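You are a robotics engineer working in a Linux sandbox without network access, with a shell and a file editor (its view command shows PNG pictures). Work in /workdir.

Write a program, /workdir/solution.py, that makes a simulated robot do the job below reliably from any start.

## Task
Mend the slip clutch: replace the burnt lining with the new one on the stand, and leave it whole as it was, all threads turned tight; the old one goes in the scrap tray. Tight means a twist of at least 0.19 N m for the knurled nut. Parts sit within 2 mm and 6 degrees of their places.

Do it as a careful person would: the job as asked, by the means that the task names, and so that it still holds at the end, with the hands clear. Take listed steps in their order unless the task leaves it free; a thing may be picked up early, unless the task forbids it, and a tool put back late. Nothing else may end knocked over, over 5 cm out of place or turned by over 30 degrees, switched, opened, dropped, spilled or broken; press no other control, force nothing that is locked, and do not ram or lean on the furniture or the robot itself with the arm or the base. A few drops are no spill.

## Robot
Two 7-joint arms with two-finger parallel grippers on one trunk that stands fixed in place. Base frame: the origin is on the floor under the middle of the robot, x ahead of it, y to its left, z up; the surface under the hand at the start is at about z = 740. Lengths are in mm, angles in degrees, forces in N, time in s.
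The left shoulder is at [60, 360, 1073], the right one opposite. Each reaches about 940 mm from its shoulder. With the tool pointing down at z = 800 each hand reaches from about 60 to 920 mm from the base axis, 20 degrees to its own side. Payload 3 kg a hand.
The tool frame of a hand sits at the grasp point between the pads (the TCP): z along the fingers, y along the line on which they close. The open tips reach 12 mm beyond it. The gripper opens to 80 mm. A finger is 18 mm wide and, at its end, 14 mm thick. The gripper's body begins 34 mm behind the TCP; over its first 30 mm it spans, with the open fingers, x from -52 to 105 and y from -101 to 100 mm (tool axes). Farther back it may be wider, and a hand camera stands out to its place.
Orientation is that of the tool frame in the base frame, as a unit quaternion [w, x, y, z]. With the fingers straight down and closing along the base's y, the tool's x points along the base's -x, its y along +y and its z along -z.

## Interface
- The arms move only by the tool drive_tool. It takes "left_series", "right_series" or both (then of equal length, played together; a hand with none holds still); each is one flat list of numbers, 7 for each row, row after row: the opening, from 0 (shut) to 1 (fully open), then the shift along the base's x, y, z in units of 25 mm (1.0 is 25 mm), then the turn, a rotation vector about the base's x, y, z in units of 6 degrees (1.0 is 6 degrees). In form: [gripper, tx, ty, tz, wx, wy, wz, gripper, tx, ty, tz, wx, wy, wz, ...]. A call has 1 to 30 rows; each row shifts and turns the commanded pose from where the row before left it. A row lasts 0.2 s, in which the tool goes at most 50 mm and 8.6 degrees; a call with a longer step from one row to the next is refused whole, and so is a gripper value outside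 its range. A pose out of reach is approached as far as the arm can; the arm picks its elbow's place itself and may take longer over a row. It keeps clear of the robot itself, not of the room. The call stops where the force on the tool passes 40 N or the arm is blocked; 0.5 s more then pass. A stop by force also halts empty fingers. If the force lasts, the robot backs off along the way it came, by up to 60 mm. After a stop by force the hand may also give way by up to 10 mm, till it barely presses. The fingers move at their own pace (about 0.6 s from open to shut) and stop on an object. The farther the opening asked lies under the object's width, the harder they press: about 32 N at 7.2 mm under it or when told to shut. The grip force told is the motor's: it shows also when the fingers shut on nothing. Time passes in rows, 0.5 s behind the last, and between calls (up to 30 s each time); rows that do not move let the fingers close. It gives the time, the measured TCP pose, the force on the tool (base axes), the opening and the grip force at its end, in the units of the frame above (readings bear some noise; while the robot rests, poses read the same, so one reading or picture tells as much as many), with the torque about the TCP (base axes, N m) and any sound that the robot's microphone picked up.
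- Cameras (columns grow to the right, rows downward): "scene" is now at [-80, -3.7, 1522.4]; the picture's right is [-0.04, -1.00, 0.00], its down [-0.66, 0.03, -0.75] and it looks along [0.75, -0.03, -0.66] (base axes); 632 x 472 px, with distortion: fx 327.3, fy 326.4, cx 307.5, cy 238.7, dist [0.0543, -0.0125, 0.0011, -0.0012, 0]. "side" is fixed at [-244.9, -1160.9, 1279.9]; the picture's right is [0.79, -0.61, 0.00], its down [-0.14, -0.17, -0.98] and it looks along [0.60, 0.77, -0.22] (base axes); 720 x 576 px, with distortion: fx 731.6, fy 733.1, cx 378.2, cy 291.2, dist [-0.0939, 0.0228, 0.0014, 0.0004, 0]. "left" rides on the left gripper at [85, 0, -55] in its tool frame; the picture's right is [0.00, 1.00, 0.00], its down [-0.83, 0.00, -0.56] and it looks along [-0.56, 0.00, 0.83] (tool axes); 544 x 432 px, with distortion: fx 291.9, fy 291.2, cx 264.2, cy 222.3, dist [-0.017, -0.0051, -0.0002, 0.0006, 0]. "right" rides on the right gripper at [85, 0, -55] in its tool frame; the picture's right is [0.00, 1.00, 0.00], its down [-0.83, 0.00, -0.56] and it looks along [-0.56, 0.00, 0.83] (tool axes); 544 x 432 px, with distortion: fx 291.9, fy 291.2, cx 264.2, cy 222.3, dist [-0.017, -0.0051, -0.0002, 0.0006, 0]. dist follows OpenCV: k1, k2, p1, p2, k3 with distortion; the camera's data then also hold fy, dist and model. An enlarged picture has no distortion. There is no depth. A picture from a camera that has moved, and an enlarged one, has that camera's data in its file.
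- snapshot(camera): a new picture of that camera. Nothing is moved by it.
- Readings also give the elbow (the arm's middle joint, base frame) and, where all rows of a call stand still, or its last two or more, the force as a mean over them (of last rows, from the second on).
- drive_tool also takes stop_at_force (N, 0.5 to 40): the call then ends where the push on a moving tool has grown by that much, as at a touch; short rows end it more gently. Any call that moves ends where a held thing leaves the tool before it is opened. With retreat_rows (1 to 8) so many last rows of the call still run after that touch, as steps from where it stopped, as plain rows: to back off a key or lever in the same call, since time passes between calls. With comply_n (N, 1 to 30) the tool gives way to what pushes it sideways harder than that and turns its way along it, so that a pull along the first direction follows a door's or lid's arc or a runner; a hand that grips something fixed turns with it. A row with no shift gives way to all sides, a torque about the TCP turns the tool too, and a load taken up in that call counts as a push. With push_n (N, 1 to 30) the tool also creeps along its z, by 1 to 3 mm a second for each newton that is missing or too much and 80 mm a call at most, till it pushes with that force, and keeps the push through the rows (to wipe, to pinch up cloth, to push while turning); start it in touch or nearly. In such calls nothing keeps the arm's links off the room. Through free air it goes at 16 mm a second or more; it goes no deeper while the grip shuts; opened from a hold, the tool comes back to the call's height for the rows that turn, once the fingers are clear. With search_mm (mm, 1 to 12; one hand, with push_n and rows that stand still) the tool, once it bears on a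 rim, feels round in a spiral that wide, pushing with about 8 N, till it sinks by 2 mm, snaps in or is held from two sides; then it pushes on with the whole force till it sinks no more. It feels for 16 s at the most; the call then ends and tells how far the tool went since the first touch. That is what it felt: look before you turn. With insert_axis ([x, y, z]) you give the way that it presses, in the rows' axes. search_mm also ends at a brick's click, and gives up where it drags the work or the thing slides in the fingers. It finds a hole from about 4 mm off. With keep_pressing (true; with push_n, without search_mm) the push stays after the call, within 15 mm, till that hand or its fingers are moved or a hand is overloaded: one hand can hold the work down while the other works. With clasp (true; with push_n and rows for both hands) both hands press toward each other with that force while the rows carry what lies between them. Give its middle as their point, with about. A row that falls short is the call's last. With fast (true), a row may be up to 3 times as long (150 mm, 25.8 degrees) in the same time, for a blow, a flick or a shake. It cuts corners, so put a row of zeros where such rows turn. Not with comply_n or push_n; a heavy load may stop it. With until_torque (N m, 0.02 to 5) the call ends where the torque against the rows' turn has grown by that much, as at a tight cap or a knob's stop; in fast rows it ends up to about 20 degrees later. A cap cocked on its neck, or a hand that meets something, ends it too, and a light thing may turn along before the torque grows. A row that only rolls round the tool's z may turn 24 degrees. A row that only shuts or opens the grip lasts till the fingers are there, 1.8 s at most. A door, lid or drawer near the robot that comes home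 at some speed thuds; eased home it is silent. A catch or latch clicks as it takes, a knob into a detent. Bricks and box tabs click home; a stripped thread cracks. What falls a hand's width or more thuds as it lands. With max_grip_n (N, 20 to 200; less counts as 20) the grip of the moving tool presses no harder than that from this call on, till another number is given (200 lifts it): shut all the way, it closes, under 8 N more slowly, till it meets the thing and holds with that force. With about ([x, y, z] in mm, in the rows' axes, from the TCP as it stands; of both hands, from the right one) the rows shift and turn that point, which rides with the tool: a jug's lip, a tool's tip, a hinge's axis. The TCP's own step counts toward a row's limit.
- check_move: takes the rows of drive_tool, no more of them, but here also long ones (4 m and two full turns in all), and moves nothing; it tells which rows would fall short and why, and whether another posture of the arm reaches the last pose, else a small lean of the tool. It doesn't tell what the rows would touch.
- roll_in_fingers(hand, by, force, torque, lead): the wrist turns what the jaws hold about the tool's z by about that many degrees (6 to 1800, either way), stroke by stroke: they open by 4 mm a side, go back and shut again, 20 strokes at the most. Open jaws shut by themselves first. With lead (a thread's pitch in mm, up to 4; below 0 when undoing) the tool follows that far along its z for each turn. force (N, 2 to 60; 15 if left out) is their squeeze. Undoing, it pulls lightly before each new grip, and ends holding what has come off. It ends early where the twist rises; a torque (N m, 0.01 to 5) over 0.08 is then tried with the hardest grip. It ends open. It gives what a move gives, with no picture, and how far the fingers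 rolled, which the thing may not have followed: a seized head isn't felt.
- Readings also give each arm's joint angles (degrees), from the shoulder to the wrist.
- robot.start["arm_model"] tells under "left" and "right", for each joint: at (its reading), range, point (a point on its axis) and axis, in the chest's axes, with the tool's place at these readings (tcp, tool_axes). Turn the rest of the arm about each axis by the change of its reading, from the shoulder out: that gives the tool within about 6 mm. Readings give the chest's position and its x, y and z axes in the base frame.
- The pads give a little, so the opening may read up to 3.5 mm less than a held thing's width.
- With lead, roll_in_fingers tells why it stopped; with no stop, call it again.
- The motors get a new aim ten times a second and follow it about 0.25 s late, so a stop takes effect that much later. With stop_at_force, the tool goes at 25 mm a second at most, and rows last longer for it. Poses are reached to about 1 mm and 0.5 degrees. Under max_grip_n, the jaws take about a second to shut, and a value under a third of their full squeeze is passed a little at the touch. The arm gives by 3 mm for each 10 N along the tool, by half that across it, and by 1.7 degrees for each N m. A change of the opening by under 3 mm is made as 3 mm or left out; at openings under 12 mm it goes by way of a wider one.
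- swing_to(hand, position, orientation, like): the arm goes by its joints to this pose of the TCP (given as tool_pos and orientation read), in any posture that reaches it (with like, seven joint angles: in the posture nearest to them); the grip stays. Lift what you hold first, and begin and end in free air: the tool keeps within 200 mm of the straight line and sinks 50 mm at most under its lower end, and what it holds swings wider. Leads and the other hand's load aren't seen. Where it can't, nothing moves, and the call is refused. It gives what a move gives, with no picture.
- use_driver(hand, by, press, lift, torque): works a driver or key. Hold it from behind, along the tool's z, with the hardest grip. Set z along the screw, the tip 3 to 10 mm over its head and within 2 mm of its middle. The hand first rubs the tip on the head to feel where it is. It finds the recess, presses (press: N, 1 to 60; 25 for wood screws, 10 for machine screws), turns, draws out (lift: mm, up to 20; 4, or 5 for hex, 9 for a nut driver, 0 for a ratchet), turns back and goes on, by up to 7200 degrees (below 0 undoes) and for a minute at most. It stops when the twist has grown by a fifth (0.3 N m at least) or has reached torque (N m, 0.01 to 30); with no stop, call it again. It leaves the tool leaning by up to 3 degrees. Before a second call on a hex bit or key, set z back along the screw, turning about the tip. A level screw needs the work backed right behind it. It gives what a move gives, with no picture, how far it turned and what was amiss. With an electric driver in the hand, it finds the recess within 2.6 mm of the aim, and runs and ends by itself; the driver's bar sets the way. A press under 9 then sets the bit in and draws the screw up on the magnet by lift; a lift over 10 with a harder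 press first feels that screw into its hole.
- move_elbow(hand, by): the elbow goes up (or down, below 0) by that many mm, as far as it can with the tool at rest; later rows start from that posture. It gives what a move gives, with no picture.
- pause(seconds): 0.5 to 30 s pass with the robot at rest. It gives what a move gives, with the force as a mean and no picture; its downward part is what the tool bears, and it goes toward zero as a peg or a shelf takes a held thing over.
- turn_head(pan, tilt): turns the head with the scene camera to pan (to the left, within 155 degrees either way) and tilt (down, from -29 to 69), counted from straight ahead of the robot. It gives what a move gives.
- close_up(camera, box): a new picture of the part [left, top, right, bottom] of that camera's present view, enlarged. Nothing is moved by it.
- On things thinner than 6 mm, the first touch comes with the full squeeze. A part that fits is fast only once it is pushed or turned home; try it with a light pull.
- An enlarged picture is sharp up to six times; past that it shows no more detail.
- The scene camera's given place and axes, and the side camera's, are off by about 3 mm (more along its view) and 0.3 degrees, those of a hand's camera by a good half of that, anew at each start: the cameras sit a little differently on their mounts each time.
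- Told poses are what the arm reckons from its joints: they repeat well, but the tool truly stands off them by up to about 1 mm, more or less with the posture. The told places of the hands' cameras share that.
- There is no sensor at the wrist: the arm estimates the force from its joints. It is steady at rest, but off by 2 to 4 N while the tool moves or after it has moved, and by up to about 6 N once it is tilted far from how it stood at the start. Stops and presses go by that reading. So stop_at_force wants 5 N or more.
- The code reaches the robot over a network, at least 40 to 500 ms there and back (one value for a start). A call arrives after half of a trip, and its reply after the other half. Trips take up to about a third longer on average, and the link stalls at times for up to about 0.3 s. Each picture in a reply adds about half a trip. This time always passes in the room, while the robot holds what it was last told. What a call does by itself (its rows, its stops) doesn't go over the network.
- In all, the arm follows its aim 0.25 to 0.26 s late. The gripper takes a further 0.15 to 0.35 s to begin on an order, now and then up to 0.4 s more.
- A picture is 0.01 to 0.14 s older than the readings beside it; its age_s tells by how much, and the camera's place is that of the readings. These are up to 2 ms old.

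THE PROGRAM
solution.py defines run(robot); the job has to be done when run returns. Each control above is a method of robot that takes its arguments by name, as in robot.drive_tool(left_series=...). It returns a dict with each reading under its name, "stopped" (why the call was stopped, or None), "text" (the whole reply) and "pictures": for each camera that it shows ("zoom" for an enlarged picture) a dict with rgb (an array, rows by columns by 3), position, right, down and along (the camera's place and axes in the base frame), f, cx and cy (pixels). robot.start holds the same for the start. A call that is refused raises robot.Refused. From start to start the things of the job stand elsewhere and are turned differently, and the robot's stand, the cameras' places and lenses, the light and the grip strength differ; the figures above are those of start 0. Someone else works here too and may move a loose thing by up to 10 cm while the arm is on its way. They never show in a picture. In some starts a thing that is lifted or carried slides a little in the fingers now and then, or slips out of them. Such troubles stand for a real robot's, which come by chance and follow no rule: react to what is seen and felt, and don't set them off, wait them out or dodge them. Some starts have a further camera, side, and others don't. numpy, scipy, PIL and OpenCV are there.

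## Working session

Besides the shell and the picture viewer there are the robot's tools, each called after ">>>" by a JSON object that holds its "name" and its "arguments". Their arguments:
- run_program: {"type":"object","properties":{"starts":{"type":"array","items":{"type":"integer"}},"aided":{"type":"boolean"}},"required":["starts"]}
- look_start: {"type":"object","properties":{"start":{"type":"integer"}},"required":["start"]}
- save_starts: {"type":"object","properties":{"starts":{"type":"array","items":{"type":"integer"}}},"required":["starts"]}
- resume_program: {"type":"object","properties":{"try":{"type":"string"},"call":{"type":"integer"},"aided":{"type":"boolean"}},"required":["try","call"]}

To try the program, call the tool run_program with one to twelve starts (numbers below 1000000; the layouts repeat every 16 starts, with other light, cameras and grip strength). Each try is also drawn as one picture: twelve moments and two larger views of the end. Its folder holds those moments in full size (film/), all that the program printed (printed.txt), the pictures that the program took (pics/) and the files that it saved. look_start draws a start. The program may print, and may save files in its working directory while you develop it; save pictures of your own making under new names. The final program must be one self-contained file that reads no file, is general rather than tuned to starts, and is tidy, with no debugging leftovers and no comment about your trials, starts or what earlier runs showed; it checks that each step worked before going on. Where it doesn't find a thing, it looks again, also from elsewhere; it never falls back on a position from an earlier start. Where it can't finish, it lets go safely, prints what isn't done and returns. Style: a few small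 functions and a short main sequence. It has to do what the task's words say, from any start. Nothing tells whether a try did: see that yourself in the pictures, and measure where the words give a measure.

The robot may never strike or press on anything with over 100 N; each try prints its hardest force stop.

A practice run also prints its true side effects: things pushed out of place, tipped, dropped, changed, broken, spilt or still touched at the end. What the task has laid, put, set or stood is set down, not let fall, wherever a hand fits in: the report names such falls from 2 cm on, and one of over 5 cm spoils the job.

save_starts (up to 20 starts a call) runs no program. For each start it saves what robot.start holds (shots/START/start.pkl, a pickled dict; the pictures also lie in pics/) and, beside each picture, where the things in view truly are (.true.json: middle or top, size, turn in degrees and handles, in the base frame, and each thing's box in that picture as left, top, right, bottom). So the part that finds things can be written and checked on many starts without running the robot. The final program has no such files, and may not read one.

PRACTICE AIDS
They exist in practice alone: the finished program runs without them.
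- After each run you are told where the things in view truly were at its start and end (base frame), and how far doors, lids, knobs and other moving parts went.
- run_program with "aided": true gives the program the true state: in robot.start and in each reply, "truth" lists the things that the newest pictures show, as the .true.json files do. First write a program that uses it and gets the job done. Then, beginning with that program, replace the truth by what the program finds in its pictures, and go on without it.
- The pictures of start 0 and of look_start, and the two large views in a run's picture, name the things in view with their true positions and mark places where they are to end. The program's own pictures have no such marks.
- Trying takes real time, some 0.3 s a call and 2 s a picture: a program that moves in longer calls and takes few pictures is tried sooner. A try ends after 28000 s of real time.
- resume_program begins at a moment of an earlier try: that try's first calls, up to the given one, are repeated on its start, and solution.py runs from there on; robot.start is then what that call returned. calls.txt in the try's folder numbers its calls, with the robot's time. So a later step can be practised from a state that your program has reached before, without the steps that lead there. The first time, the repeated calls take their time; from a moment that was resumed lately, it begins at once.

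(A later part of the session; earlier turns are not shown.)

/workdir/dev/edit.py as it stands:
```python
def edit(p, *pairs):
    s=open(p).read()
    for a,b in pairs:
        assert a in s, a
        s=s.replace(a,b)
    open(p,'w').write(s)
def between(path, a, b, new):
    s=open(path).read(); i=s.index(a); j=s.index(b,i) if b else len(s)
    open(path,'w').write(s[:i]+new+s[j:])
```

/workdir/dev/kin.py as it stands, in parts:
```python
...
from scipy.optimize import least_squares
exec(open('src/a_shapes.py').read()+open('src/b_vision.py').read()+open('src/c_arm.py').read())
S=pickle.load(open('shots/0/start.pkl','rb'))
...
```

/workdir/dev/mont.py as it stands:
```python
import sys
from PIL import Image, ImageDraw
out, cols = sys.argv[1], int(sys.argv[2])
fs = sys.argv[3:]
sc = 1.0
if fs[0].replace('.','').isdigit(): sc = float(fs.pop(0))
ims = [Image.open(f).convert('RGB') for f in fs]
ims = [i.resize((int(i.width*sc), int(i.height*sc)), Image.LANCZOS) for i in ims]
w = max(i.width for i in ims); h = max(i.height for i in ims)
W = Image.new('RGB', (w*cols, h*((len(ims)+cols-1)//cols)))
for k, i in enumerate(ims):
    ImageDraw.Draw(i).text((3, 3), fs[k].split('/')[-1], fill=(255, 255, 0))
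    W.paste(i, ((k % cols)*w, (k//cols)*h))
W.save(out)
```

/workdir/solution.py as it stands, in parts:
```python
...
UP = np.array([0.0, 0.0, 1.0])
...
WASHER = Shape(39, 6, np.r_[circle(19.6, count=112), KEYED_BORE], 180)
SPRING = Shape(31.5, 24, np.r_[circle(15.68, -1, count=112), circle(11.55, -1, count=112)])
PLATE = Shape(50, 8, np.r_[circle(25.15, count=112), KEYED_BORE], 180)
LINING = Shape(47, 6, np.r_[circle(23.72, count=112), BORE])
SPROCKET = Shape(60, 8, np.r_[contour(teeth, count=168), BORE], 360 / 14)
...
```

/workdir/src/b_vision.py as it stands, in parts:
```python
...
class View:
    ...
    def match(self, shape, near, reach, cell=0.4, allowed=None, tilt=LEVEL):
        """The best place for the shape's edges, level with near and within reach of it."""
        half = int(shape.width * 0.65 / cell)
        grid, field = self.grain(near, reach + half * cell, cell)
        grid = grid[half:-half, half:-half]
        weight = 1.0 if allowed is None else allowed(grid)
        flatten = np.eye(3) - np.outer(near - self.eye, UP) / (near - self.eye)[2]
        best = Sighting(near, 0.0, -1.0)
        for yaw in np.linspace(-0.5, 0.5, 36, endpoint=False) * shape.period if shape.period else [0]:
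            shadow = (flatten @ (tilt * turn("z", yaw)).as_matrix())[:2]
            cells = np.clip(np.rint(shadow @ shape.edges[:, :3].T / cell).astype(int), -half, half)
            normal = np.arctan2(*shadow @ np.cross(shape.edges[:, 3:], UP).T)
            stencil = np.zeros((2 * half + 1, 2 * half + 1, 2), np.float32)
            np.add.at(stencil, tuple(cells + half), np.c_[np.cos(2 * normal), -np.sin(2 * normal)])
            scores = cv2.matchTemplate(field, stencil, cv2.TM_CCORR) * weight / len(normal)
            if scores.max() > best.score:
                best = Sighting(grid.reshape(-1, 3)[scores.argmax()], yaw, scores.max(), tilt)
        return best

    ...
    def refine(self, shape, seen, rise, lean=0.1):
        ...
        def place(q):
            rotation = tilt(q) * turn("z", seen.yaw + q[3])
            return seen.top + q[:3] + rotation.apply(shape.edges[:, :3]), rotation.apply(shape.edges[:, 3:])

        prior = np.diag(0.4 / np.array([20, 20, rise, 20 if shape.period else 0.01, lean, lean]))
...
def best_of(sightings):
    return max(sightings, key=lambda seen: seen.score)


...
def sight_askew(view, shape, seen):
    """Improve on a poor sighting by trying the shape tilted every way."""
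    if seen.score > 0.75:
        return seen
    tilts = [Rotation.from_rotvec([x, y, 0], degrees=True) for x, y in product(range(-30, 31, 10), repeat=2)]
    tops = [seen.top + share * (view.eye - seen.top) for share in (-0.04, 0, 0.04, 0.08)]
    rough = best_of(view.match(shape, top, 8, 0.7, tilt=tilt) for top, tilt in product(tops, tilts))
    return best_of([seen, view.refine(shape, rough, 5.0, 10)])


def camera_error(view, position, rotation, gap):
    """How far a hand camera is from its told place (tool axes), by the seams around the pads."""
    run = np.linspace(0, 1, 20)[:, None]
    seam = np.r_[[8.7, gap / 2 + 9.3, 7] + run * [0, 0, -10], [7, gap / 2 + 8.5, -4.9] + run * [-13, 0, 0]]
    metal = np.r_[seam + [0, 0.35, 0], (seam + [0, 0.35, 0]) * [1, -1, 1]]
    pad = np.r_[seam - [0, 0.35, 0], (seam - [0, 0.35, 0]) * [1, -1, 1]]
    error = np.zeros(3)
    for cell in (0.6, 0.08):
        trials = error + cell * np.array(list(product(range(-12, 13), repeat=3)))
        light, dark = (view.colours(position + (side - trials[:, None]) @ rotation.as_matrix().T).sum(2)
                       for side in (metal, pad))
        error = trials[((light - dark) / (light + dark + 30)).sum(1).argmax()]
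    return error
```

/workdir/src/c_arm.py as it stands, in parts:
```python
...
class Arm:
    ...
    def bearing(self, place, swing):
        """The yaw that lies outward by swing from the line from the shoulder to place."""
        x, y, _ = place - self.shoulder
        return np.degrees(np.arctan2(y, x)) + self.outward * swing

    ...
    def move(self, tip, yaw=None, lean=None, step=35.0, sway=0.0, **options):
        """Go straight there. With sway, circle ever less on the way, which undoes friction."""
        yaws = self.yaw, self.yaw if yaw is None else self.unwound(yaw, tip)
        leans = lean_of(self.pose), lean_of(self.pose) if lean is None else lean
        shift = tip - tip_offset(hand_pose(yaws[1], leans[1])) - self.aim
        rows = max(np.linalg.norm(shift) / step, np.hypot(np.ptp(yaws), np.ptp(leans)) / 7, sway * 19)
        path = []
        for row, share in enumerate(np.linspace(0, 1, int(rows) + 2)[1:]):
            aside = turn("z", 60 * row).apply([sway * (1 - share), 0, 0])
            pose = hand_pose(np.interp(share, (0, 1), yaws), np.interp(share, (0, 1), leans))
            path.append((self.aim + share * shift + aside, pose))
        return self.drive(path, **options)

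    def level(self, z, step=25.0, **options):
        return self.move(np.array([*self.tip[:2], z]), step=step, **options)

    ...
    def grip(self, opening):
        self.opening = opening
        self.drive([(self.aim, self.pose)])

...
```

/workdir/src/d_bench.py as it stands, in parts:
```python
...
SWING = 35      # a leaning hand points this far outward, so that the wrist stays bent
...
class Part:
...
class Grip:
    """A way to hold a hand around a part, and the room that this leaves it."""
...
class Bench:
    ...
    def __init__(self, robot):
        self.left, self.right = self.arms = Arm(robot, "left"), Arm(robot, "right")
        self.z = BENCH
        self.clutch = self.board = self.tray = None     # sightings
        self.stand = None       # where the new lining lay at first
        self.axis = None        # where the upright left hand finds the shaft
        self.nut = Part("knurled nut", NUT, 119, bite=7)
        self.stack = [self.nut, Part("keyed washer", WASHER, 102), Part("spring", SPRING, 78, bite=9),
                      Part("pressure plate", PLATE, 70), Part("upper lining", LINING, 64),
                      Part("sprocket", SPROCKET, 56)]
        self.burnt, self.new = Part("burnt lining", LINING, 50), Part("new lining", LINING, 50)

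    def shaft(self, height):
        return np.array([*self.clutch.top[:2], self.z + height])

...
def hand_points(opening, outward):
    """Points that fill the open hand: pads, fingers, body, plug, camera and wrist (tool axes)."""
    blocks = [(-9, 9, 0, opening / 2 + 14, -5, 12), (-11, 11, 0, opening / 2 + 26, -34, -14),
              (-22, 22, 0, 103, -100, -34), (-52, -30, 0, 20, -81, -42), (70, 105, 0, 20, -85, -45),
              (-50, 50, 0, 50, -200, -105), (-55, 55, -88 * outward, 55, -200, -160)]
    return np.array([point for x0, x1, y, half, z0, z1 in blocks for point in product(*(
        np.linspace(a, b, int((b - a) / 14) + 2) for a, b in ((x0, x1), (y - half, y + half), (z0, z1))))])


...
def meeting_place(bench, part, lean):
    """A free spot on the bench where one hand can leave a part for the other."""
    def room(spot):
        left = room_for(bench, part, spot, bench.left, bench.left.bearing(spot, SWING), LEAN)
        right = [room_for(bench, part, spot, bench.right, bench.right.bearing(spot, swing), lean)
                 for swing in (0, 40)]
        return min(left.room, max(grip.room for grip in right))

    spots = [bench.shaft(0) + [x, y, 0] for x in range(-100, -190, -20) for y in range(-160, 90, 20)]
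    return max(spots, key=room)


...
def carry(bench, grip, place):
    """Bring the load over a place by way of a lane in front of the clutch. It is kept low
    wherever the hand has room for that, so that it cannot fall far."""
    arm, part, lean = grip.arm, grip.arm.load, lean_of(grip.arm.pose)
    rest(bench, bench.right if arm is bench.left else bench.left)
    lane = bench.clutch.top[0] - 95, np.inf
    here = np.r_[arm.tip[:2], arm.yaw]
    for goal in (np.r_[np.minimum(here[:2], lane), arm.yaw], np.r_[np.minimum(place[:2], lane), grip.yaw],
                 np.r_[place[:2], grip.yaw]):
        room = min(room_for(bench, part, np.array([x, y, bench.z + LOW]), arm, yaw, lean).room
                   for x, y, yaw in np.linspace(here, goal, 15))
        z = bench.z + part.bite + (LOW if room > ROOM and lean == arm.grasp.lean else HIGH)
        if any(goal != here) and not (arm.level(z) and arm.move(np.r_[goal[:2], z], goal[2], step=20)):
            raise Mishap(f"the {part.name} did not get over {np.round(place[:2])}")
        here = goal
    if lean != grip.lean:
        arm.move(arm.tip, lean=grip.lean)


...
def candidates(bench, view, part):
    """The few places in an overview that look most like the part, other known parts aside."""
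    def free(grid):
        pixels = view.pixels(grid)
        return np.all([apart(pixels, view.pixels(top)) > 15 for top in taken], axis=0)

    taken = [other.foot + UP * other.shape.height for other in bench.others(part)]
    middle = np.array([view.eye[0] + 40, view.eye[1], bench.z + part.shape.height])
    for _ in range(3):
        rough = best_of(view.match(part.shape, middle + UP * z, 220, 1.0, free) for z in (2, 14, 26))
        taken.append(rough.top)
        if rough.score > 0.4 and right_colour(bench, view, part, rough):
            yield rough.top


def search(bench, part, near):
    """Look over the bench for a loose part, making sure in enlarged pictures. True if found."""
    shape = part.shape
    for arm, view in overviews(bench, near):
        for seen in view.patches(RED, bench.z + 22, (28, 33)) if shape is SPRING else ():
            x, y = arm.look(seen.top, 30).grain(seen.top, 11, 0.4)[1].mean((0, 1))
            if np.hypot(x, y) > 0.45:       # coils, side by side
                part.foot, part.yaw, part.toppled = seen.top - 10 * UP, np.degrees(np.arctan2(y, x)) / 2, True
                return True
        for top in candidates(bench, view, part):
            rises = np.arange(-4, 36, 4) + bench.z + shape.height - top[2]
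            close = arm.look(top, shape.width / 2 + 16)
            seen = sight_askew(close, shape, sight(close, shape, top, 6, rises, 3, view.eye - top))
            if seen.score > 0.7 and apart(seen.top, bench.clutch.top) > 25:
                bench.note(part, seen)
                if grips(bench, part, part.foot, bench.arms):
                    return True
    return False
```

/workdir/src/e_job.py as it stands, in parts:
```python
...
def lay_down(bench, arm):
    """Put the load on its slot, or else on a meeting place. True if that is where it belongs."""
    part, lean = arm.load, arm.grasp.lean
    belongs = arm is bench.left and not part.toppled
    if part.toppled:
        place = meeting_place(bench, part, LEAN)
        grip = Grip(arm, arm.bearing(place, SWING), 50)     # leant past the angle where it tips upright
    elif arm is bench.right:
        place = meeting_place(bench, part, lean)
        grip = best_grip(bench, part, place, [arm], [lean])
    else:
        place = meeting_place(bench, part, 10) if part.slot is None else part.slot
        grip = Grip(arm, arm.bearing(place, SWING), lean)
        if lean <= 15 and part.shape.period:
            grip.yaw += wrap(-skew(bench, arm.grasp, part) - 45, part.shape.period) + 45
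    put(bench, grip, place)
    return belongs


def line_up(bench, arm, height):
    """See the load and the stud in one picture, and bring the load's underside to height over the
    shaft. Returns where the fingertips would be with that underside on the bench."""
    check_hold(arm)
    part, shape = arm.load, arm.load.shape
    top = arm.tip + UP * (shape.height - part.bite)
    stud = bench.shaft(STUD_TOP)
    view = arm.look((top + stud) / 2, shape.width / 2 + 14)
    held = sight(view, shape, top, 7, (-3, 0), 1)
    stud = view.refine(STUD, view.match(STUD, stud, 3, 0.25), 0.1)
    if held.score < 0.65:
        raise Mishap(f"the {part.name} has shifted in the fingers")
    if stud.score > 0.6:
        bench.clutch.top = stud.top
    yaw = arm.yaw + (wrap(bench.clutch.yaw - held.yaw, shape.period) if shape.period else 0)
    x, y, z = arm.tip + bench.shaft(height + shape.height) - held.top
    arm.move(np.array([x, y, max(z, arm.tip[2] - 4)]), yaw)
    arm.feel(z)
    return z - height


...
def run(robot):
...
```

```bash
cd /workdir && rm -rf dev/src_v3 && cp -r src dev/src_v3 && python3 - <<'E'
import sys; sys.path.insert(0,'dev')
from edit import edit
edit('src/b_vision.py',
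("""        for yaw in np.linspace(-0.5, 0.5, 36, endpoint=False) * shape.period if shape.period else [0]:
""","""        for yaw in np.arange(-18, 18) / 36 * shape.period if shape.period else [0]:
"""),
("""            return seen.top + q[:3] + rotation.apply(shape.edges[:, :3]), rotation.apply(shape.edges[:, 3:])
""","""            points, normals = map(rotation.apply, np.hsplit(shape.edges, 2))
            return seen.top + q[:3] + points, normals
"""),
("""    tilts = [Rotation.from_rotvec([x, y, 0], degrees=True) for x, y in product(range(-30, 31, 10), repeat=2)]
""","""    angles = range(-30, 31, 10)
    tilts = [Rotation.from_rotvec([x, y, 0], degrees=True) for x, y in product(angles, angles)]
"""),
("""    seam = np.r_[[8.7, gap / 2 + 9.3, 7] + run * [0, 0, -10], [7, gap / 2 + 8.5, -4.9] + run * [-13, 0, 0]]
""","""    seam = np.r_[[8.7, gap / 2 + 9.3, 7] + run * [0, 0, -10],
                 [7, gap / 2 + 8.5, -4.9] + run * [-13, 0, 0]]
"""),
("""    error = np.zeros(3)
""","""    error, axes = np.zeros(3), rotation.as_matrix()
"""),
("""(side - trials[:, None]) @ rotation.as_matrix().T).sum(2)""","""(side - trials[:, None]) @ axes.T).sum(2)"""))
edit('src/c_arm.py',
("""        rows = max(np.linalg.norm(shift) / step, np.hypot(np.ptp(yaws), np.ptp(leans)) / 7, sway * 19)
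""","""        angle = np.hypot(np.ptp(yaws), np.ptp(leans))
        rows = max(np.linalg.norm(shift) / step, angle / 7, sway * 19)
"""))
edit('src/d_bench.py',
("""        self.stack = [self.nut, Part("keyed washer", WASHER, 102), Part("spring", SPRING, 78, bite=9),
                      Part("pressure plate", PLATE, 70), Part("upper lining", LINING, 64),
                      Part("sprocket", SPROCKET, 56)]
""","""        self.stack = [self.nut, Part("keyed washer", WASHER, 102),
                      Part("spring", SPRING, 78, bite=9), Part("pressure plate", PLATE, 70),
                      Part("upper lining", LINING, 64), Part("sprocket", SPROCKET, 56)]
"""),
("""    return np.array([point for x0, x1, y, half, z0, z1 in blocks for point in product(*(
        np.linspace(a, b, int((b - a) / 14) + 2) for a, b in ((x0, x1), (y - half, y + half), (z0, z1))))])
""","""    return np.array([point for x0, x1, y, half, z0, z1 in blocks
                     for point in product(span(x0, x1), span(y - half, y + half), span(z0, z1))])
"""),
("""    blocks = [(-9, 9, 0,""","""    def span(low, high):
        return np.linspace(low, high, int((high - low) / 14) + 2)

    blocks = [(-9, 9, 0,"""),
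("""    spots = [bench.shaft(0) + [x, y, 0] for x in range(-100, -190, -20) for y in range(-160, 90, 20)]
    return max(spots, key=room)
""","""    offsets = product(range(-100, -190, -20), range(-160, 90, 20), [0])
    return max((bench.shaft(0) + offset for offset in offsets), key=room)
"""),
("""    for goal in (np.r_[np.minimum(here[:2], lane), arm.yaw], np.r_[np.minimum(place[:2], lane), grip.yaw],
                 np.r_[place[:2], grip.yaw]):
""","""    for goal in (np.r_[np.minimum(here[:2], lane), arm.yaw],
                 np.r_[np.minimum(place[:2], lane), grip.yaw], np.r_[place[:2], grip.yaw]):
"""),
("""        if any(goal != here) and not (arm.level(z) and arm.move(np.r_[goal[:2], z], goal[2], step=20)):
""","""        x, y, yaw = goal
        if any(goal != here) and not (arm.level(z) and arm.move(np.r_[x, y, z], yaw, step=20)):
"""),
("""        rough = best_of(view.match(part.shape, middle + UP * z, 220, 1.0, free) for z in (2, 14, 26))
""","""        rough = best_of(view.match(part.shape, middle + UP * z, 220, 1, free) for z in (2, 14, 26))
"""),
("""                part.foot, part.yaw, part.toppled = seen.top - 10 * UP, np.degrees(np.arctan2(y, x)) / 2, True
""","""                part.foot, part.toppled = seen.top - 10 * UP, True
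                part.yaw = np.degrees(np.arctan2(y, x)) / 2
"""))
edit('src/e_job.py',
("""    \"\"\"See the load and the stud in one picture, and bring the load's underside to height over the
    shaft. Returns where the fingertips would be with that underside on the bench.\"\"\"""",
"""    \"\"\"See the load and the stud in one picture, and bring the load's underside to height over
    the shaft. Returns where the fingertips would be with that underside on the bench.\"\"\""""),
("""        grip = Grip(arm, arm.bearing(place, SWING), 50)     # leant past the angle where it tips upright
""","""        grip = Grip(arm, arm.bearing(place, SWING), 50)     # leant so far that it tips upright
"""))
E
awk 'length>100 {print FILENAME": "FNR": "length}' src/*.py; ./build.sh final; python3 -m pyflakes solution.py 2>&1 | head; python3 -c "import solution; print(solution.hand_points(50,1).shape)"; grep -n "print\|open(\|truth\|debug" solution.py; wc -l solution.py
```

```text
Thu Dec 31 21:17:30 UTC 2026
python3.13: No module named pyflakes
(1708, 3)
1013:        print(f"Stopped, because {failure}. Not done: {undone}.")
1015 solution.py
```

>>> {"name": "run_program", "arguments": {"starts": [108,109,110,111,112,113,114,115,116,117,118,119]}}

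```text
start 108: the program ran to its end; ended at 1282 s after 451 calls; force stops 0; side effects: none; picture: runs/024_start108/film.png
truly, at the start (base frame, mm): lining middle [809.0, -135.0, 769.0], turned -107.0 degrees; clutch sprocket middle [790.0, 100.0, 800.0], turned -90.0 degrees; lining middle [790.0, 100.0, 807.0], turned -90.0 degrees; pressure plate middle [790.0, 100.0, 814.0], turned -90.0 degrees; clutch spring middle [790.0, 100.0, 830.0], turned -90.0 degrees; keyed washer middle [790.0, 100.0, 845.0], turned -90.0 degrees; knurled nut middle [790.0, 100.0, 857.0], turned -90.0 degrees; burnt lining middle [790.0, 100.0, 793.0], turned -90.0 degrees; scrap tray top [680.0, -160.0, 744.0], turned -90.0 degrees; scrap tray middle [680.0, -160.0, 760.0], turned -90.0 degrees; stand middle [809.0, -135.0, 757.0], turned -107.0 degrees; ribbed board middle [760.0, 330.0, 747.0], turned -90.0 degrees
truly, at the end (base frame, mm): lining middle [790.0, 100.0, 793.0], turned -92.0 degrees; clutch sprocket middle [790.0, 100.0, 800.0], turned -90.0 degrees; lining middle [790.0, 100.0, 807.0], turned -89.0 degrees; pressure plate middle [790.0, 100.0, 814.0], turned -90.0 degrees; clutch spring middle [790.0, 100.0, 830.0], turned -90.0 degrees; keyed washer middle [790.0, 100.0, 845.0], turned -90.0 degrees; knurled nut middle [790.0, 100.0, 857.0], turned -86.0 degrees; burnt lining middle [680.0, -160.0, 747.0], turned -133.0 degrees; scrap tray top [680.0, -160.0, 744.0], turned -90.0 degrees; ribbed board middle [760.0, 330.0, 747.0], turned -90.0 degrees; scrap tray middle [680.0, -160.0, 760.0], turned -90.0 degrees; stand middle [809.0, -135.0, 757.0], turned -107.0 degrees

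start 109: the program ran to its end; ended at 1290 s after 468 calls; force stops 0; side effects: none; picture: runs/024_start109/film.png
truly, at the start (base frame, mm): lining middle [714.0, -21.0, 769.0], turned -89.0 degrees; clutch sprocket middle [790.0, 100.0, 800.0], turned -90.0 degrees; lining middle [790.0, 100.0, 807.0], turned -90.0 degrees; pressure plate middle [790.0, 100.0, 814.0], turned -90.0 degrees; clutch spring middle [790.0, 100.0, 830.0], turned -90.0 degrees; keyed washer middle [790.0, 100.0, 845.0], turned -90.0 degrees; knurled nut middle [790.0, 100.0, 857.0], turned -90.0 degrees; burnt lining middle [790.0, 100.0, 793.0], turned -90.0 degrees; scrap tray top [680.0, -160.0, 744.0], turned -90.0 degrees; scrap tray middle [680.0, -160.0, 760.0], turned -90.0 degrees; stand middle [714.0, -21.0, 757.0], turned -89.0 degrees; ribbed board middle [760.0, 330.0, 747.0], turned -90.0 degrees
truly, at the end (base frame, mm): lining middle [790.0, 100.0, 793.0], turned -53.0 degrees; clutch sprocket middle [790.0, 100.0, 800.0], turned -90.0 degrees; lining middle [790.0, 101.0, 807.0], turned -88.0 degrees; pressure plate middle [790.0, 100.0, 814.0], turned -90.0 degrees; clutch spring middle [789.0, 100.0, 830.0], turned -102.0 degrees; keyed washer middle [790.0, 100.0, 845.0], turned -90.0 degrees; knurled nut middle [790.0, 100.0, 857.0], turned -85.0 degrees; burnt lining middle [679.0, -159.0, 747.0], turned -134.0 degrees; scrap tray top [680.0, -160.0, 744.0], turned -90.0 degrees; ribbed board middle [760.0, 330.0, 747.0], turned -90.0 degrees; scrap tray middle [680.0, -160.0, 760.0], turned -90.0 degrees

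start 110: the program ran to its end; ended at 1370 s after 466 calls; force stops 0; side effects: none; picture: runs/024_start110/film.png
truly, at the start (base frame, mm): lining middle [832.0, -137.0, 769.0], turned -105.0 degrees; clutch sprocket middle [790.0, 100.0, 800.0], turned -90.0 degrees; lining middle [790.0, 100.0, 807.0], turned -90.0 degrees; pressure plate middle [790.0, 100.0, 814.0], turned -90.0 degrees; clutch spring middle [790.0, 100.0, 830.0], turned -90.0 degrees; keyed washer middle [790.0, 100.0, 845.0], turned -90.0 degrees; knurled nut middle [790.0, 100.0, 857.0], turned -90.0 degrees; burnt lining middle [790.0, 100.0, 793.0], turned -90.0 degrees; scrap tray top [680.0, -160.0, 744.0], turned -90.0 degrees; scrap tray middle [680.0, -160.0, 760.0], turned -90.0 degrees
truly, at the end (base frame, mm): lining middle [790.0, 100.0, 793.0], turned -89.0 degrees; clutch sprocket middle [790.0, 100.0, 800.0], turned -90.0 degrees; lining middle [790.0, 100.0, 807.0], turned -90.0 degrees; pressure plate middle [790.0, 100.0, 814.0], turned -90.0 degrees; clutch spring middle [789.0, 100.0, 830.0], turned -90.0 degrees; keyed washer middle [790.0, 100.0, 845.0], turned -90.0 degrees; knurled nut middle [790.0, 100.0, 857.0], turned 96.0 degrees; burnt lining middle [682.0, -162.0, 747.0], turned -133.0 degrees; scrap tray top [680.0, -160.0, 744.0], turned -90.0 degrees; ribbed board middle [760.0, 330.0, 747.0], turned -90.0 degrees; scrap tray middle [680.0, -160.0, 760.0], turned -90.0 degrees; stand middle [832.0, -137.0, 757.0], turned -105.0 degrees

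start 111: the program ran to its end; ended at 1292 s after 452 calls; force stops 0; side effects: none; picture: runs/024_start111/film.png
truly, at the start (base frame, mm): lining middle [838.0, -132.0, 769.0], turned -92.0 degrees; clutch sprocket middle [790.0, 50.0, 800.0], turned -90.0 degrees; lining middle [790.0, 50.0, 807.0], turned -90.0 degrees; pressure plate middle [790.0, 50.0, 814.0], turned -90.0 degrees; clutch spring middle [790.0, 50.0, 830.0], turned -90.0 degrees; keyed washer middle [790.0, 50.0, 845.0], turned -90.0 degrees; knurled nut middle [790.0, 50.0, 857.0], turned -90.0 degrees; burnt lining middle [790.0, 50.0, 793.0], turned -90.0 degrees; scrap tray top [680.0, -210.0, 744.0], turned -90.0 degrees; scrap tray middle [680.0, -210.0, 760.0], turned -90.0 degrees; ribbed board middle [760.0, 280.0, 747.0], turned -90.0 degrees
truly, at the end (base frame, mm): lining middle [790.0, 50.0, 793.0], turned -75.0 degrees; clutch sprocket middle [790.0, 50.0, 800.0], turned -90.0 degrees; lining middle [790.0, 50.0, 807.0], turned -95.0 degrees; pressure plate middle [790.0, 50.0, 814.0], turned -90.0 degrees; clutch spring middle [789.0, 50.0, 830.0], turned -89.0 degrees; keyed washer middle [790.0, 50.0, 845.0], turned -90.0 degrees; knurled nut middle [790.0, 50.0, 857.0], turned 73.0 degrees; burnt lining middle [680.0, -211.0, 747.0], turned -131.0 degrees; scrap tray top [680.0, -210.0, 744.0], turned -90.0 degrees; ribbed board middle [760.0, 280.0, 747.0], turned -90.0 degrees; scrap tray middle [680.0, -210.0, 760.0], turned -90.0 degrees; stand middle [838.0, -132.0, 757.0], turned -92.0 degrees

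start 112: the program ran to its end; ended at 1230 s after 434 calls; force stops 0; side effects: none; picture: runs/024_start112/film.png
truly, at the start (base frame, mm): lining middle [803.0, 31.0, 769.0], turned -83.0 degrees; clutch sprocket middle [790.0, 150.0, 800.0], turned -90.0 degrees; lining middle [790.0, 150.0, 807.0], turned -90.0 degrees; pressure plate middle [790.0, 150.0, 814.0], turned -90.0 degrees; clutch spring middle [790.0, 150.0, 830.0], turned -90.0 degrees; keyed washer middle [790.0, 150.0, 845.0], turned -90.0 degrees; knurled nut middle [790.0, 150.0, 857.0], turned -90.0 degrees; burnt lining middle [790.0, 150.0, 793.0], turned -90.0 degrees; scrap tray top [680.0, -110.0, 744.0], turned -90.0 degrees; scrap tray middle [680.0, -110.0, 760.0], turned -90.0 degrees; ribbed board middle [760.0, 380.0, 747.0], turned -90.0 degrees
truly, at the end (base frame, mm): lining middle [790.0, 149.0, 793.0], turned -79.0 degrees; clutch sprocket middle [790.0, 150.0, 800.0], turned -90.0 degrees; lining middle [790.0, 150.0, 807.0], turned -89.0 degrees; pressure plate middle [790.0, 150.0, 814.0], turned -90.0 degrees; clutch spring middle [790.0, 149.0, 830.0], turned -90.0 degrees; keyed washer middle [790.0, 150.0, 845.0], turned -90.0 degrees; knurled nut middle [790.0, 150.0, 857.0], turned 107.0 degrees; burnt lining middle [679.0, -110.0, 747.0], turned -131.0 degrees; scrap tray top [680.0, -110.0, 744.0], turned -90.0 degrees; ribbed board middle [760.0, 380.0, 747.0], turned -90.0 degrees; scrap tray middle [680.0, -110.0, 760.0], turned -90.0 degrees

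start 113: the program ran to its end; ended at 1232 s after 434 calls; force stops 0; side effects: none; picture: runs/024_start113/film.png
truly, at the start (base frame, mm): lining middle [849.0, -31.0, 769.0], turned -57.0 degrees; clutch sprocket middle [790.0, 150.0, 800.0], turned -90.0 degrees; lining middle [790.0, 150.0, 807.0], turned -90.0 degrees; pressure plate middle [790.0, 150.0, 814.0], turned -90.0 degrees; clutch spring middle [790.0, 150.0, 830.0], turned -90.0 degrees; keyed washer middle [790.0, 150.0, 845.0], turned -90.0 degrees; knurled nut middle [790.0, 150.0, 857.0], turned -90.0 degrees; burnt lining middle [790.0, 150.0, 793.0], turned -90.0 degrees; scrap tray top [680.0, -110.0, 744.0], turned -90.0 degrees; scrap tray middle [680.0, -110.0, 760.0], turned -90.0 degrees; ribbed board middle [760.0, 380.0, 747.0], turned -90.0 degrees
truly, at the end (base frame, mm): lining middle [790.0, 150.0, 793.0], turned -35.0 degrees; clutch sprocket middle [790.0, 150.0, 800.0], turned -90.0 degrees; lining middle [790.0, 150.0, 807.0], turned -89.0 degrees; pressure plate middle [790.0, 150.0, 814.0], turned -90.0 degrees; clutch spring middle [790.0, 150.0, 830.0], turned -95.0 degrees; keyed washer middle [790.0, 150.0, 845.0], turned -90.0 degrees; knurled nut middle [790.0, 150.0, 857.0], turned 113.0 degrees; burnt lining middle [680.0, -110.0, 747.0], turned -132.0 degrees; scrap tray top [680.0, -110.0, 744.0], turned -90.0 degrees; ribbed board middle [761.0, 379.0, 747.0], turned -90.0 degrees; scrap tray middle [680.0, -110.0, 760.0], turned -90.0 degrees

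start 114: the program ran to its end; ended at 1247 s after 434 calls; force stops 0; side effects: none; picture: runs/024_start114/film.png
truly, at the start (base frame, mm): lining middle [762.0, -13.0, 769.0], turned -91.0 degrees; clutch sprocket middle [790.0, 100.0, 800.0], turned -90.0 degrees; lining middle [790.0, 100.0, 807.0], turned -90.0 degrees; pressure plate middle [790.0, 100.0, 814.0], turned -90.0 degrees; clutch spring middle [790.0, 100.0, 830.0], turned -90.0 degrees; keyed washer middle [790.0, 100.0, 845.0], turned -90.0 degrees; knurled nut middle [790.0, 100.0, 857.0], turned -90.0 degrees; burnt lining middle [790.0, 100.0, 793.0], turned -90.0 degrees; scrap tray top [680.0, -160.0, 744.0], turned -90.0 degrees; scrap tray middle [680.0, -160.0, 760.0], turned -90.0 degrees; ribbed board middle [760.0, 330.0, 747.0], turned -90.0 degrees; stand middle [762.0, -13.0, 757.0], turned -91.0 degrees
truly, at the end (base frame, mm): lining middle [790.0, 100.0, 793.0], turned -92.0 degrees; clutch sprocket middle [790.0, 100.0, 800.0], turned -90.0 degrees; lining middle [790.0, 100.0, 807.0], turned -90.0 degrees; pressure plate middle [790.0, 101.0, 814.0], turned -90.0 degrees; clutch spring middle [790.0, 101.0, 830.0], turned -90.0 degrees; keyed washer middle [790.0, 100.0, 845.0], turned -90.0 degrees; knurled nut middle [790.0, 100.0, 857.0], turned 94.0 degrees; burnt lining middle [680.0, -160.0, 747.0], turned -132.0 degrees; scrap tray top [680.0, -160.0, 744.0], turned -90.0 degrees; ribbed board middle [761.0, 329.0, 747.0], turned -90.0 degrees; scrap tray middle [680.0, -160.0, 760.0], turned -90.0 degrees

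start 115: the program ran to its end; ended at 1282 s after 466 calls; force stops 0; side effects: none; picture: runs/024_start115/film.png
truly, at the start (base frame, mm): lining middle [843.0, -59.0, 769.0], turned -97.0 degrees; clutch sprocket middle [790.0, 150.0, 800.0], turned -90.0 degrees; lining middle [790.0, 150.0, 807.0], turned -90.0 degrees; pressure plate middle [790.0, 150.0, 814.0], turned -90.0 degrees; clutch spring middle [790.0, 150.0, 830.0], turned -90.0 degrees; keyed washer middle [790.0, 150.0, 845.0], turned -90.0 degrees; knurled nut middle [790.0, 150.0, 857.0], turned -90.0 degrees; burnt lining middle [790.0, 150.0, 793.0], turned -90.0 degrees; scrap tray top [680.0, -110.0, 744.0], turned -90.0 degrees; scrap tray middle [680.0, -110.0, 760.0], turned -90.0 degrees; ribbed board middle [760.0, 380.0, 747.0], turned -90.0 degrees; stand middle [843.0, -59.0, 757.0], turned -97.0 degrees
truly, at the end (base frame, mm): lining middle [790.0, 150.0, 793.0], turned -97.0 degrees; clutch sprocket middle [790.0, 150.0, 800.0], turned -90.0 degrees; lining middle [790.0, 150.0, 807.0], turned -89.0 degrees; pressure plate middle [790.0, 151.0, 814.0], turned -90.0 degrees; clutch spring middle [790.0, 150.0, 830.0], turned -94.0 degrees; keyed washer middle [790.0, 150.0, 845.0], turned -90.0 degrees; knurled nut middle [790.0, 150.0, 857.0], turned 105.0 degrees; burnt lining middle [679.0, -110.0, 747.0], turned -130.0 degrees; scrap tray top [680.0, -110.0, 744.0], turned -90.0 degrees; ribbed board middle [761.0, 379.0, 747.0], turned -90.0 degrees; scrap tray middle [680.0, -110.0, 760.0], turned -90.0 degrees

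start 116: the program ran to its end; ended at 1293 s after 460 calls; force stops 0; side effects: none; picture: runs/024_start116/film.png
truly, at the start (base frame, mm): lining middle [825.0, -103.0, 769.0], turned -121.0 degrees; clutch sprocket middle [790.0, 150.0, 800.0], turned -90.0 degrees; lining middle [790.0, 150.0, 807.0], turned -90.0 degrees; pressure plate middle [790.0, 150.0, 814.0], turned -90.0 degrees; clutch spring middle [790.0, 150.0, 830.0], turned -90.0 degrees; keyed washer middle [790.0, 150.0, 845.0], turned -90.0 degrees; knurled nut middle [790.0, 150.0, 857.0], turned -90.0 degrees; burnt lining middle [790.0, 150.0, 793.0], turned -90.0 degrees; scrap tray top [680.0, -110.0, 744.0], turned -90.0 degrees; scrap tray middle [680.0, -110.0, 760.0], turned -90.0 degrees
truly, at the end (base frame, mm): lining middle [790.0, 150.0, 793.0], turned -109.0 degrees; clutch sprocket middle [790.0, 150.0, 800.0], turned -90.0 degrees; lining middle [790.0, 150.0, 807.0], turned -89.0 degrees; pressure plate middle [790.0, 150.0, 814.0], turned -90.0 degrees; clutch spring middle [790.0, 150.0, 830.0], turned -95.0 degrees; keyed washer middle [790.0, 150.0, 845.0], turned -90.0 degrees; knurled nut middle [790.0, 150.0, 857.0], turned 16.0 degrees; burnt lining middle [681.0, -111.0, 747.0], turned -132.0 degrees; scrap tray top [680.0, -110.0, 744.0], turned -90.0 degrees; ribbed board middle [760.0, 380.0, 747.0], turned -90.0 degrees; scrap tray middle [680.0, -110.0, 760.0], turned -90.0 degrees

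start 117: the program ran to its end; ended at 1435 s after 510 calls; force stops 0; side effects: none; picture: runs/024_start117/film.png
truly, at the start (base frame, mm): lining middle [907.0, -169.0, 769.0], turned -67.0 degrees; clutch sprocket middle [790.0, 50.0, 800.0], turned -90.0 degrees; lining middle [790.0, 50.0, 807.0], turned -90.0 degrees; pressure plate middle [790.0, 50.0, 814.0], turned -90.0 degrees; clutch spring middle [790.0, 50.0, 830.0], turned -90.0 degrees; keyed washer middle [790.0, 50.0, 845.0], turned -90.0 degrees; knurled nut middle [790.0, 50.0, 857.0], turned -90.0 degrees; burnt lining middle [790.0, 50.0, 793.0], turned -90.0 degrees; scrap tray top [680.0, -210.0, 744.0], turned -90.0 degrees; scrap tray middle [680.0, -210.0, 760.0], turned -90.0 degrees; ribbed board middle [760.0, 280.0, 747.0], turned -90.0 degrees
truly, at the end (base frame, mm): lining middle [790.0, 50.0, 793.0], turned -51.0 degrees; clutch sprocket middle [790.0, 50.0, 800.0], turned -90.0 degrees; lining middle [790.0, 50.0, 807.0], turned -79.0 degrees; pressure plate middle [790.0, 50.0, 814.0], turned -90.0 degrees; clutch spring middle [790.0, 50.0, 830.0], turned -88.0 degrees; keyed washer middle [790.0, 51.0, 845.0], turned -90.0 degrees; knurled nut middle [790.0, 50.0, 857.0], turned 74.0 degrees; burnt lining middle [681.0, -210.0, 747.0], turned -131.0 degrees; scrap tray top [680.0, -210.0, 744.0], turned -90.0 degrees; ribbed board middle [760.0, 280.0, 747.0], turned -90.0 degrees; scrap tray middle [680.0, -210.0, 760.0], turned -90.0 degrees

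start 118: the program ran to its end; ended at 1311 s after 471 calls; force stops 0; side effects: none; picture: runs/024_start118/film.png
truly, at the start (base frame, mm): lining middle [813.0, -24.0, 769.0], turned -101.0 degrees; clutch sprocket middle [790.0, 100.0, 800.0], turned -90.0 degrees; lining middle [790.0, 100.0, 807.0], turned -90.0 degrees; pressure plate middle [790.0, 100.0, 814.0], turned -90.0 degrees; clutch spring middle [790.0, 100.0, 830.0], turned -90.0 degrees; keyed washer middle [790.0, 100.0, 845.0], turned -90.0 degrees; knurled nut middle [790.0, 100.0, 857.0], turned -90.0 degrees; burnt lining middle [790.0, 100.0, 793.0], turned -90.0 degrees; scrap tray top [680.0, -160.0, 744.0], turned -90.0 degrees; scrap tray middle [680.0, -160.0, 760.0], turned -90.0 degrees
truly, at the end (base frame, mm): lining middle [790.0, 100.0, 793.0], turned -103.0 degrees; clutch sprocket middle [790.0, 100.0, 800.0], turned -90.0 degrees; lining middle [790.0, 100.0, 807.0], turned -75.0 degrees; pressure plate middle [790.0, 100.0, 814.0], turned -90.0 degrees; clutch spring middle [790.0, 101.0, 830.0], turned -91.0 degrees; keyed washer middle [790.0, 101.0, 845.0], turned -90.0 degrees; knurled nut middle [790.0, 100.0, 857.0], turned 95.0 degrees; burnt lining middle [679.0, -160.0, 747.0], turned -132.0 degrees; scrap tray top [680.0, -160.0, 744.0], turned -90.0 degrees; ribbed board middle [760.0, 330.0, 747.0], turned -90.0 degrees; scrap tray middle [680.0, -160.0, 760.0], turned -90.0 degrees

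start 119: the program ran to its end; ended at 1209 s after 451 calls; force stops 0; side effects: none; picture: runs/024_start119/film.png
truly, at the start (base frame, mm): lining middle [809.0, -127.0, 769.0], turned -76.0 degrees; clutch sprocket middle [790.0, 50.0, 800.0], turned -90.0 degrees; lining middle [790.0, 50.0, 807.0], turned -90.0 degrees; pressure plate middle [790.0, 50.0, 814.0], turned -90.0 degrees; clutch spring middle [790.0, 50.0, 830.0], turned -90.0 degrees; keyed washer middle [790.0, 50.0, 845.0], turned -90.0 degrees; knurled nut middle [790.0, 50.0, 857.0], turned -90.0 degrees; burnt lining middle [790.0, 50.0, 793.0], turned -90.0 degrees; scrap tray top [680.0, -210.0, 744.0], turned -90.0 degrees; scrap tray middle [680.0, -210.0, 760.0], turned -90.0 degrees; ribbed board middle [760.0, 280.0, 747.0], turned -90.0 degrees; stand middle [809.0, -127.0, 757.0], turned -76.0 degrees
truly, at the end (base frame, mm): lining middle [790.0, 50.0, 793.0], turned -60.0 degrees; clutch sprocket middle [790.0, 50.0, 800.0], turned -90.0 degrees; lining middle [790.0, 50.0, 807.0], turned -95.0 degrees; pressure plate middle [790.0, 50.0, 814.0], turned -90.0 degrees; clutch spring middle [790.0, 50.0, 830.0], turned -90.0 degrees; keyed washer middle [790.0, 50.0, 845.0], turned -90.0 degrees; knurled nut middle [790.0, 50.0, 857.0], turned 73.0 degrees; burnt lining middle [679.0, -207.0, 747.0], turned -131.0 degrees; scrap tray top [680.0, -210.0, 744.0], turned -90.0 degrees; ribbed board middle [760.0, 280.0, 747.0], turned -90.0 degrees; scrap tray middle [680.0, -210.0, 760.0], turned -90.0 degrees; stand middle [809.0, -127.0, 757.0], turned -76.0 degrees
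```

```bash
cd /workdir; ls runs/024_start117; wc -c runs/024_*/printed.txt | tail -13; sed -n 1,5p runs/024_start117/calls.txt; cat runs/024_*/calls.txt | cut -d' ' -f4- | sort | uniq -c | sort -rn | head; for d in runs/024_*; do echo "$d: overviews at $(ls $d/pics | grep -v json | grep -v zoom | grep -v ^000 | sed 's/.png//' | xargs)"; done
```

```text
calls.txt
film
film.png
pics
printed.txt
solution.py
0 runs/024_start108/printed.txt
0 runs/024_start109/printed.txt
0 runs/024_start110/printed.txt
0 runs/024_start111/printed.txt
0 runs/024_start112/printed.txt
0 runs/024_start113/printed.txt
0 runs/024_start114/printed.txt
0 runs/024_start115/printed.txt
0 runs/024_start116/printed.txt
0 runs/024_start117/printed.txt
0 runs/024_start118/printed.txt
0 runs/024_start119/printed.txt
0 total
1 5.7 s drive_tool
2 11.8 s drive_tool
3 12.1 s snapshot
4 14.4 s drive_tool
5 14.8 s snapshot
   4756 drive_tool
    574 close_up
     84 roll_in_fingers
     83 snapshot
runs/024_start108: overviews at 005_left 007_left 011_right 013_right 245_right
runs/024_start109: overviews at 005_left 007_left 011_right 013_right 246_right 385_right 388_left 390_left
runs/024_start110: overviews at 005_left 007_left 011_right 014_right 246_right 304_right 307_left 309_left
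runs/024_start111: overviews at 005_left 007_left 011_right 013_right 246_right
runs/024_start112: overviews at 005_left 007_left 011_right 013_right 245_right
runs/024_start113: overviews at 005_left 007_left 011_right 013_right 246_right
runs/024_start114: overviews at 005_left 007_left 011_right 014_right 246_right
runs/024_start115: overviews at 005_left 007_left 011_right 013_right 246_right 359_right 362_left 364_left
runs/024_start116: overviews at 005_left 007_left 011_right 013_right 250_right
runs/024_start117: overviews at 005_left 007_left 011_right 013_right 175_right 179_left 181_left 219_right 223_left 293_right 323_right 326_left 328_left
runs/024_start118: overviews at 005_left 007_left 011_right 013_right 175_right 178_left 180_left 270_right 337_right 340_left 342_left
runs/024_start119: overviews at 005_left 007_left 011_right 013_right 244_right
```

View /workdir/runs/024_start117/film.png

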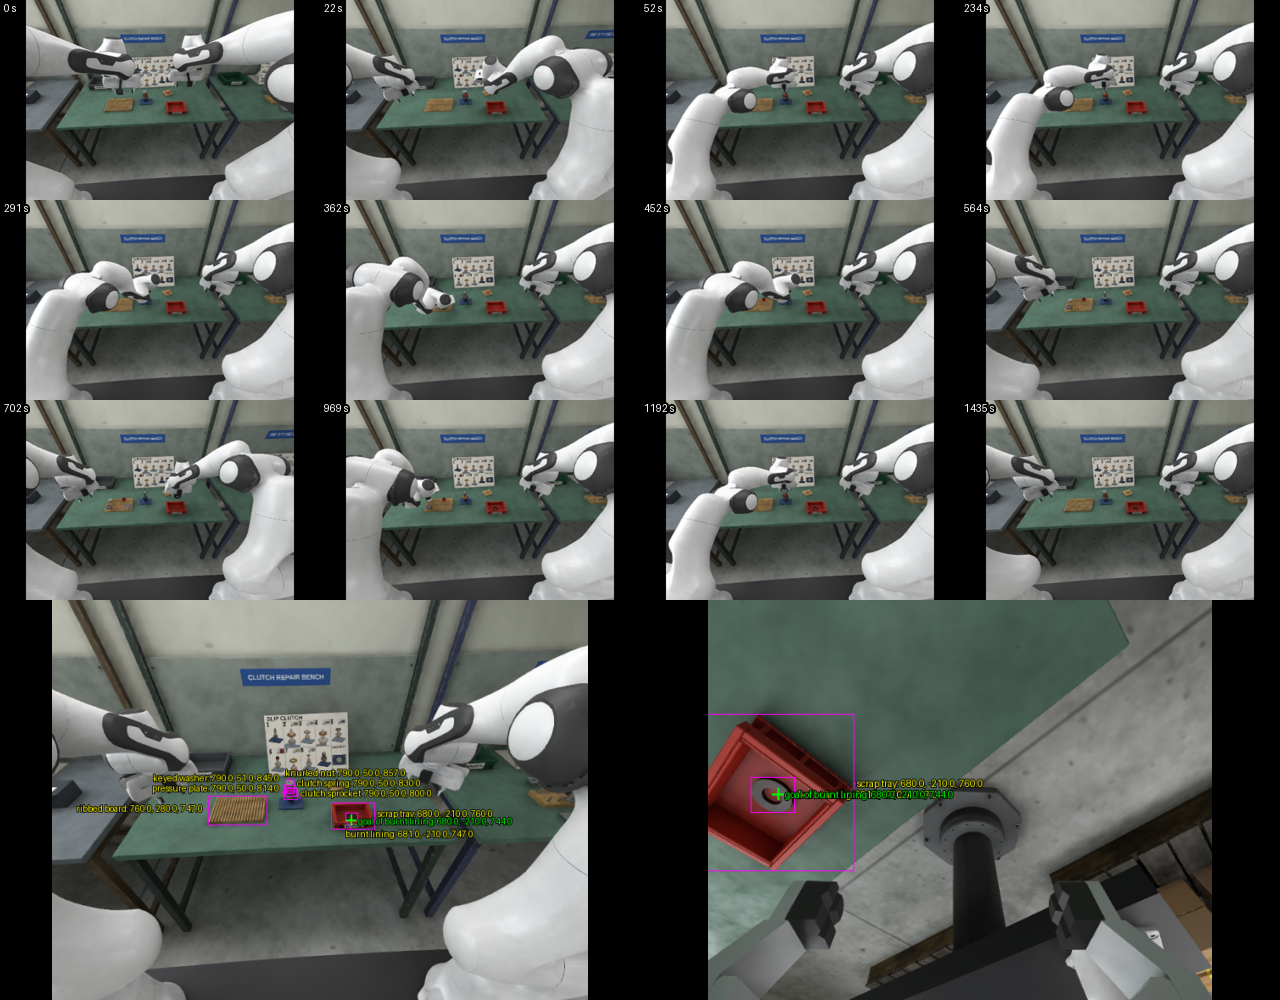

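```bash
cd /workdir && python3 - <<'E'
import os,glob,subprocess
ev={109:[385],110:[304],115:[359],117:[175,219,323],118:[175,337]}
fs=[]
for s,ns in ev.items():
    d=f'runs/024_start{s}'
    calls=[l.split() for l in open(d+'/calls.txt')]
    pics=sorted(p for p in os.listdir(d+'/pics') if p.endswith('png'))
    for n in ns:
        i=n-3
        print(s,n,' '.join(f"{calls[k][3][0]}{float(calls[k][1])-float(calls[k-1][1]):.1f}" for k in range(i-16,i+1)))
        before=[p for p in pics if int(p[:3])<n][-1]
        after=[p for p in pics if int(p[:3])>n][1]
        fs+= [f'{d}/pics/{before}',f'{d}/pics/{after}']
subprocess.run(['python3','dev/mont.py','pics/ev.png','4','0.62']+fs)
E
```

```text
109 385 d1.3 d0.9 d2.3 d1.7 d1.7 c0.2 d1.0 d3.7 c0.2 d1.0 d1.1 d6.5 d5.2 d1.0 d1.3 d0.9 c0.2
110 304 d1.0 d2.4 d1.6 d1.8 c0.3 d1.4 d3.8 c0.3 d1.5 d1.0 d6.7 d6.8 d2.0 d1.2 d1.6 d1.0 c0.4
115 359 d1.4 d1.7 c0.2 d1.1 d3.9 c0.2 d1.1 d0.9 d6.5 d6.3 d1.0 d1.3 d0.9 c0.2 d2.0 d3.9 c0.2
117 175 d4.6 c0.3 d1.2 d6.1 d1.0 d1.9 d2.3 d1.0 d1.7 d1.0 d1.2 d1.6 d4.1 d1.0 d1.4 d2.1 c0.4
117 219 d1.4 d1.0 d2.1 d6.6 d1.2 d1.8 d1.5 d2.4 d1.1 d1.3 d1.6 d4.0 d0.9 d1.5 d2.2 c0.4 d2.5
117 323 d1.7 d1.8 c0.2 d1.2 d3.8 c0.3 d1.1 d1.1 d6.7 d6.8 d2.6 d1.4 d1.6 d1.0 c0.4 d2.6 d5.3
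118 175 d4.6 c0.2 d1.2 d5.9 d0.9 d1.9 d2.1 d0.9 d1.9 d0.9 d1.2 d1.5 d4.0 d1.0 d1.1 d2.2 c0.2
118 337 d3.1 d1.6 d1.7 c0.3 d1.1 d3.7 c0.3 d1.0 d1.0 d6.5 d7.0 d1.3 d1.6 d0.9 c0.3 d2.6 d4.6
```

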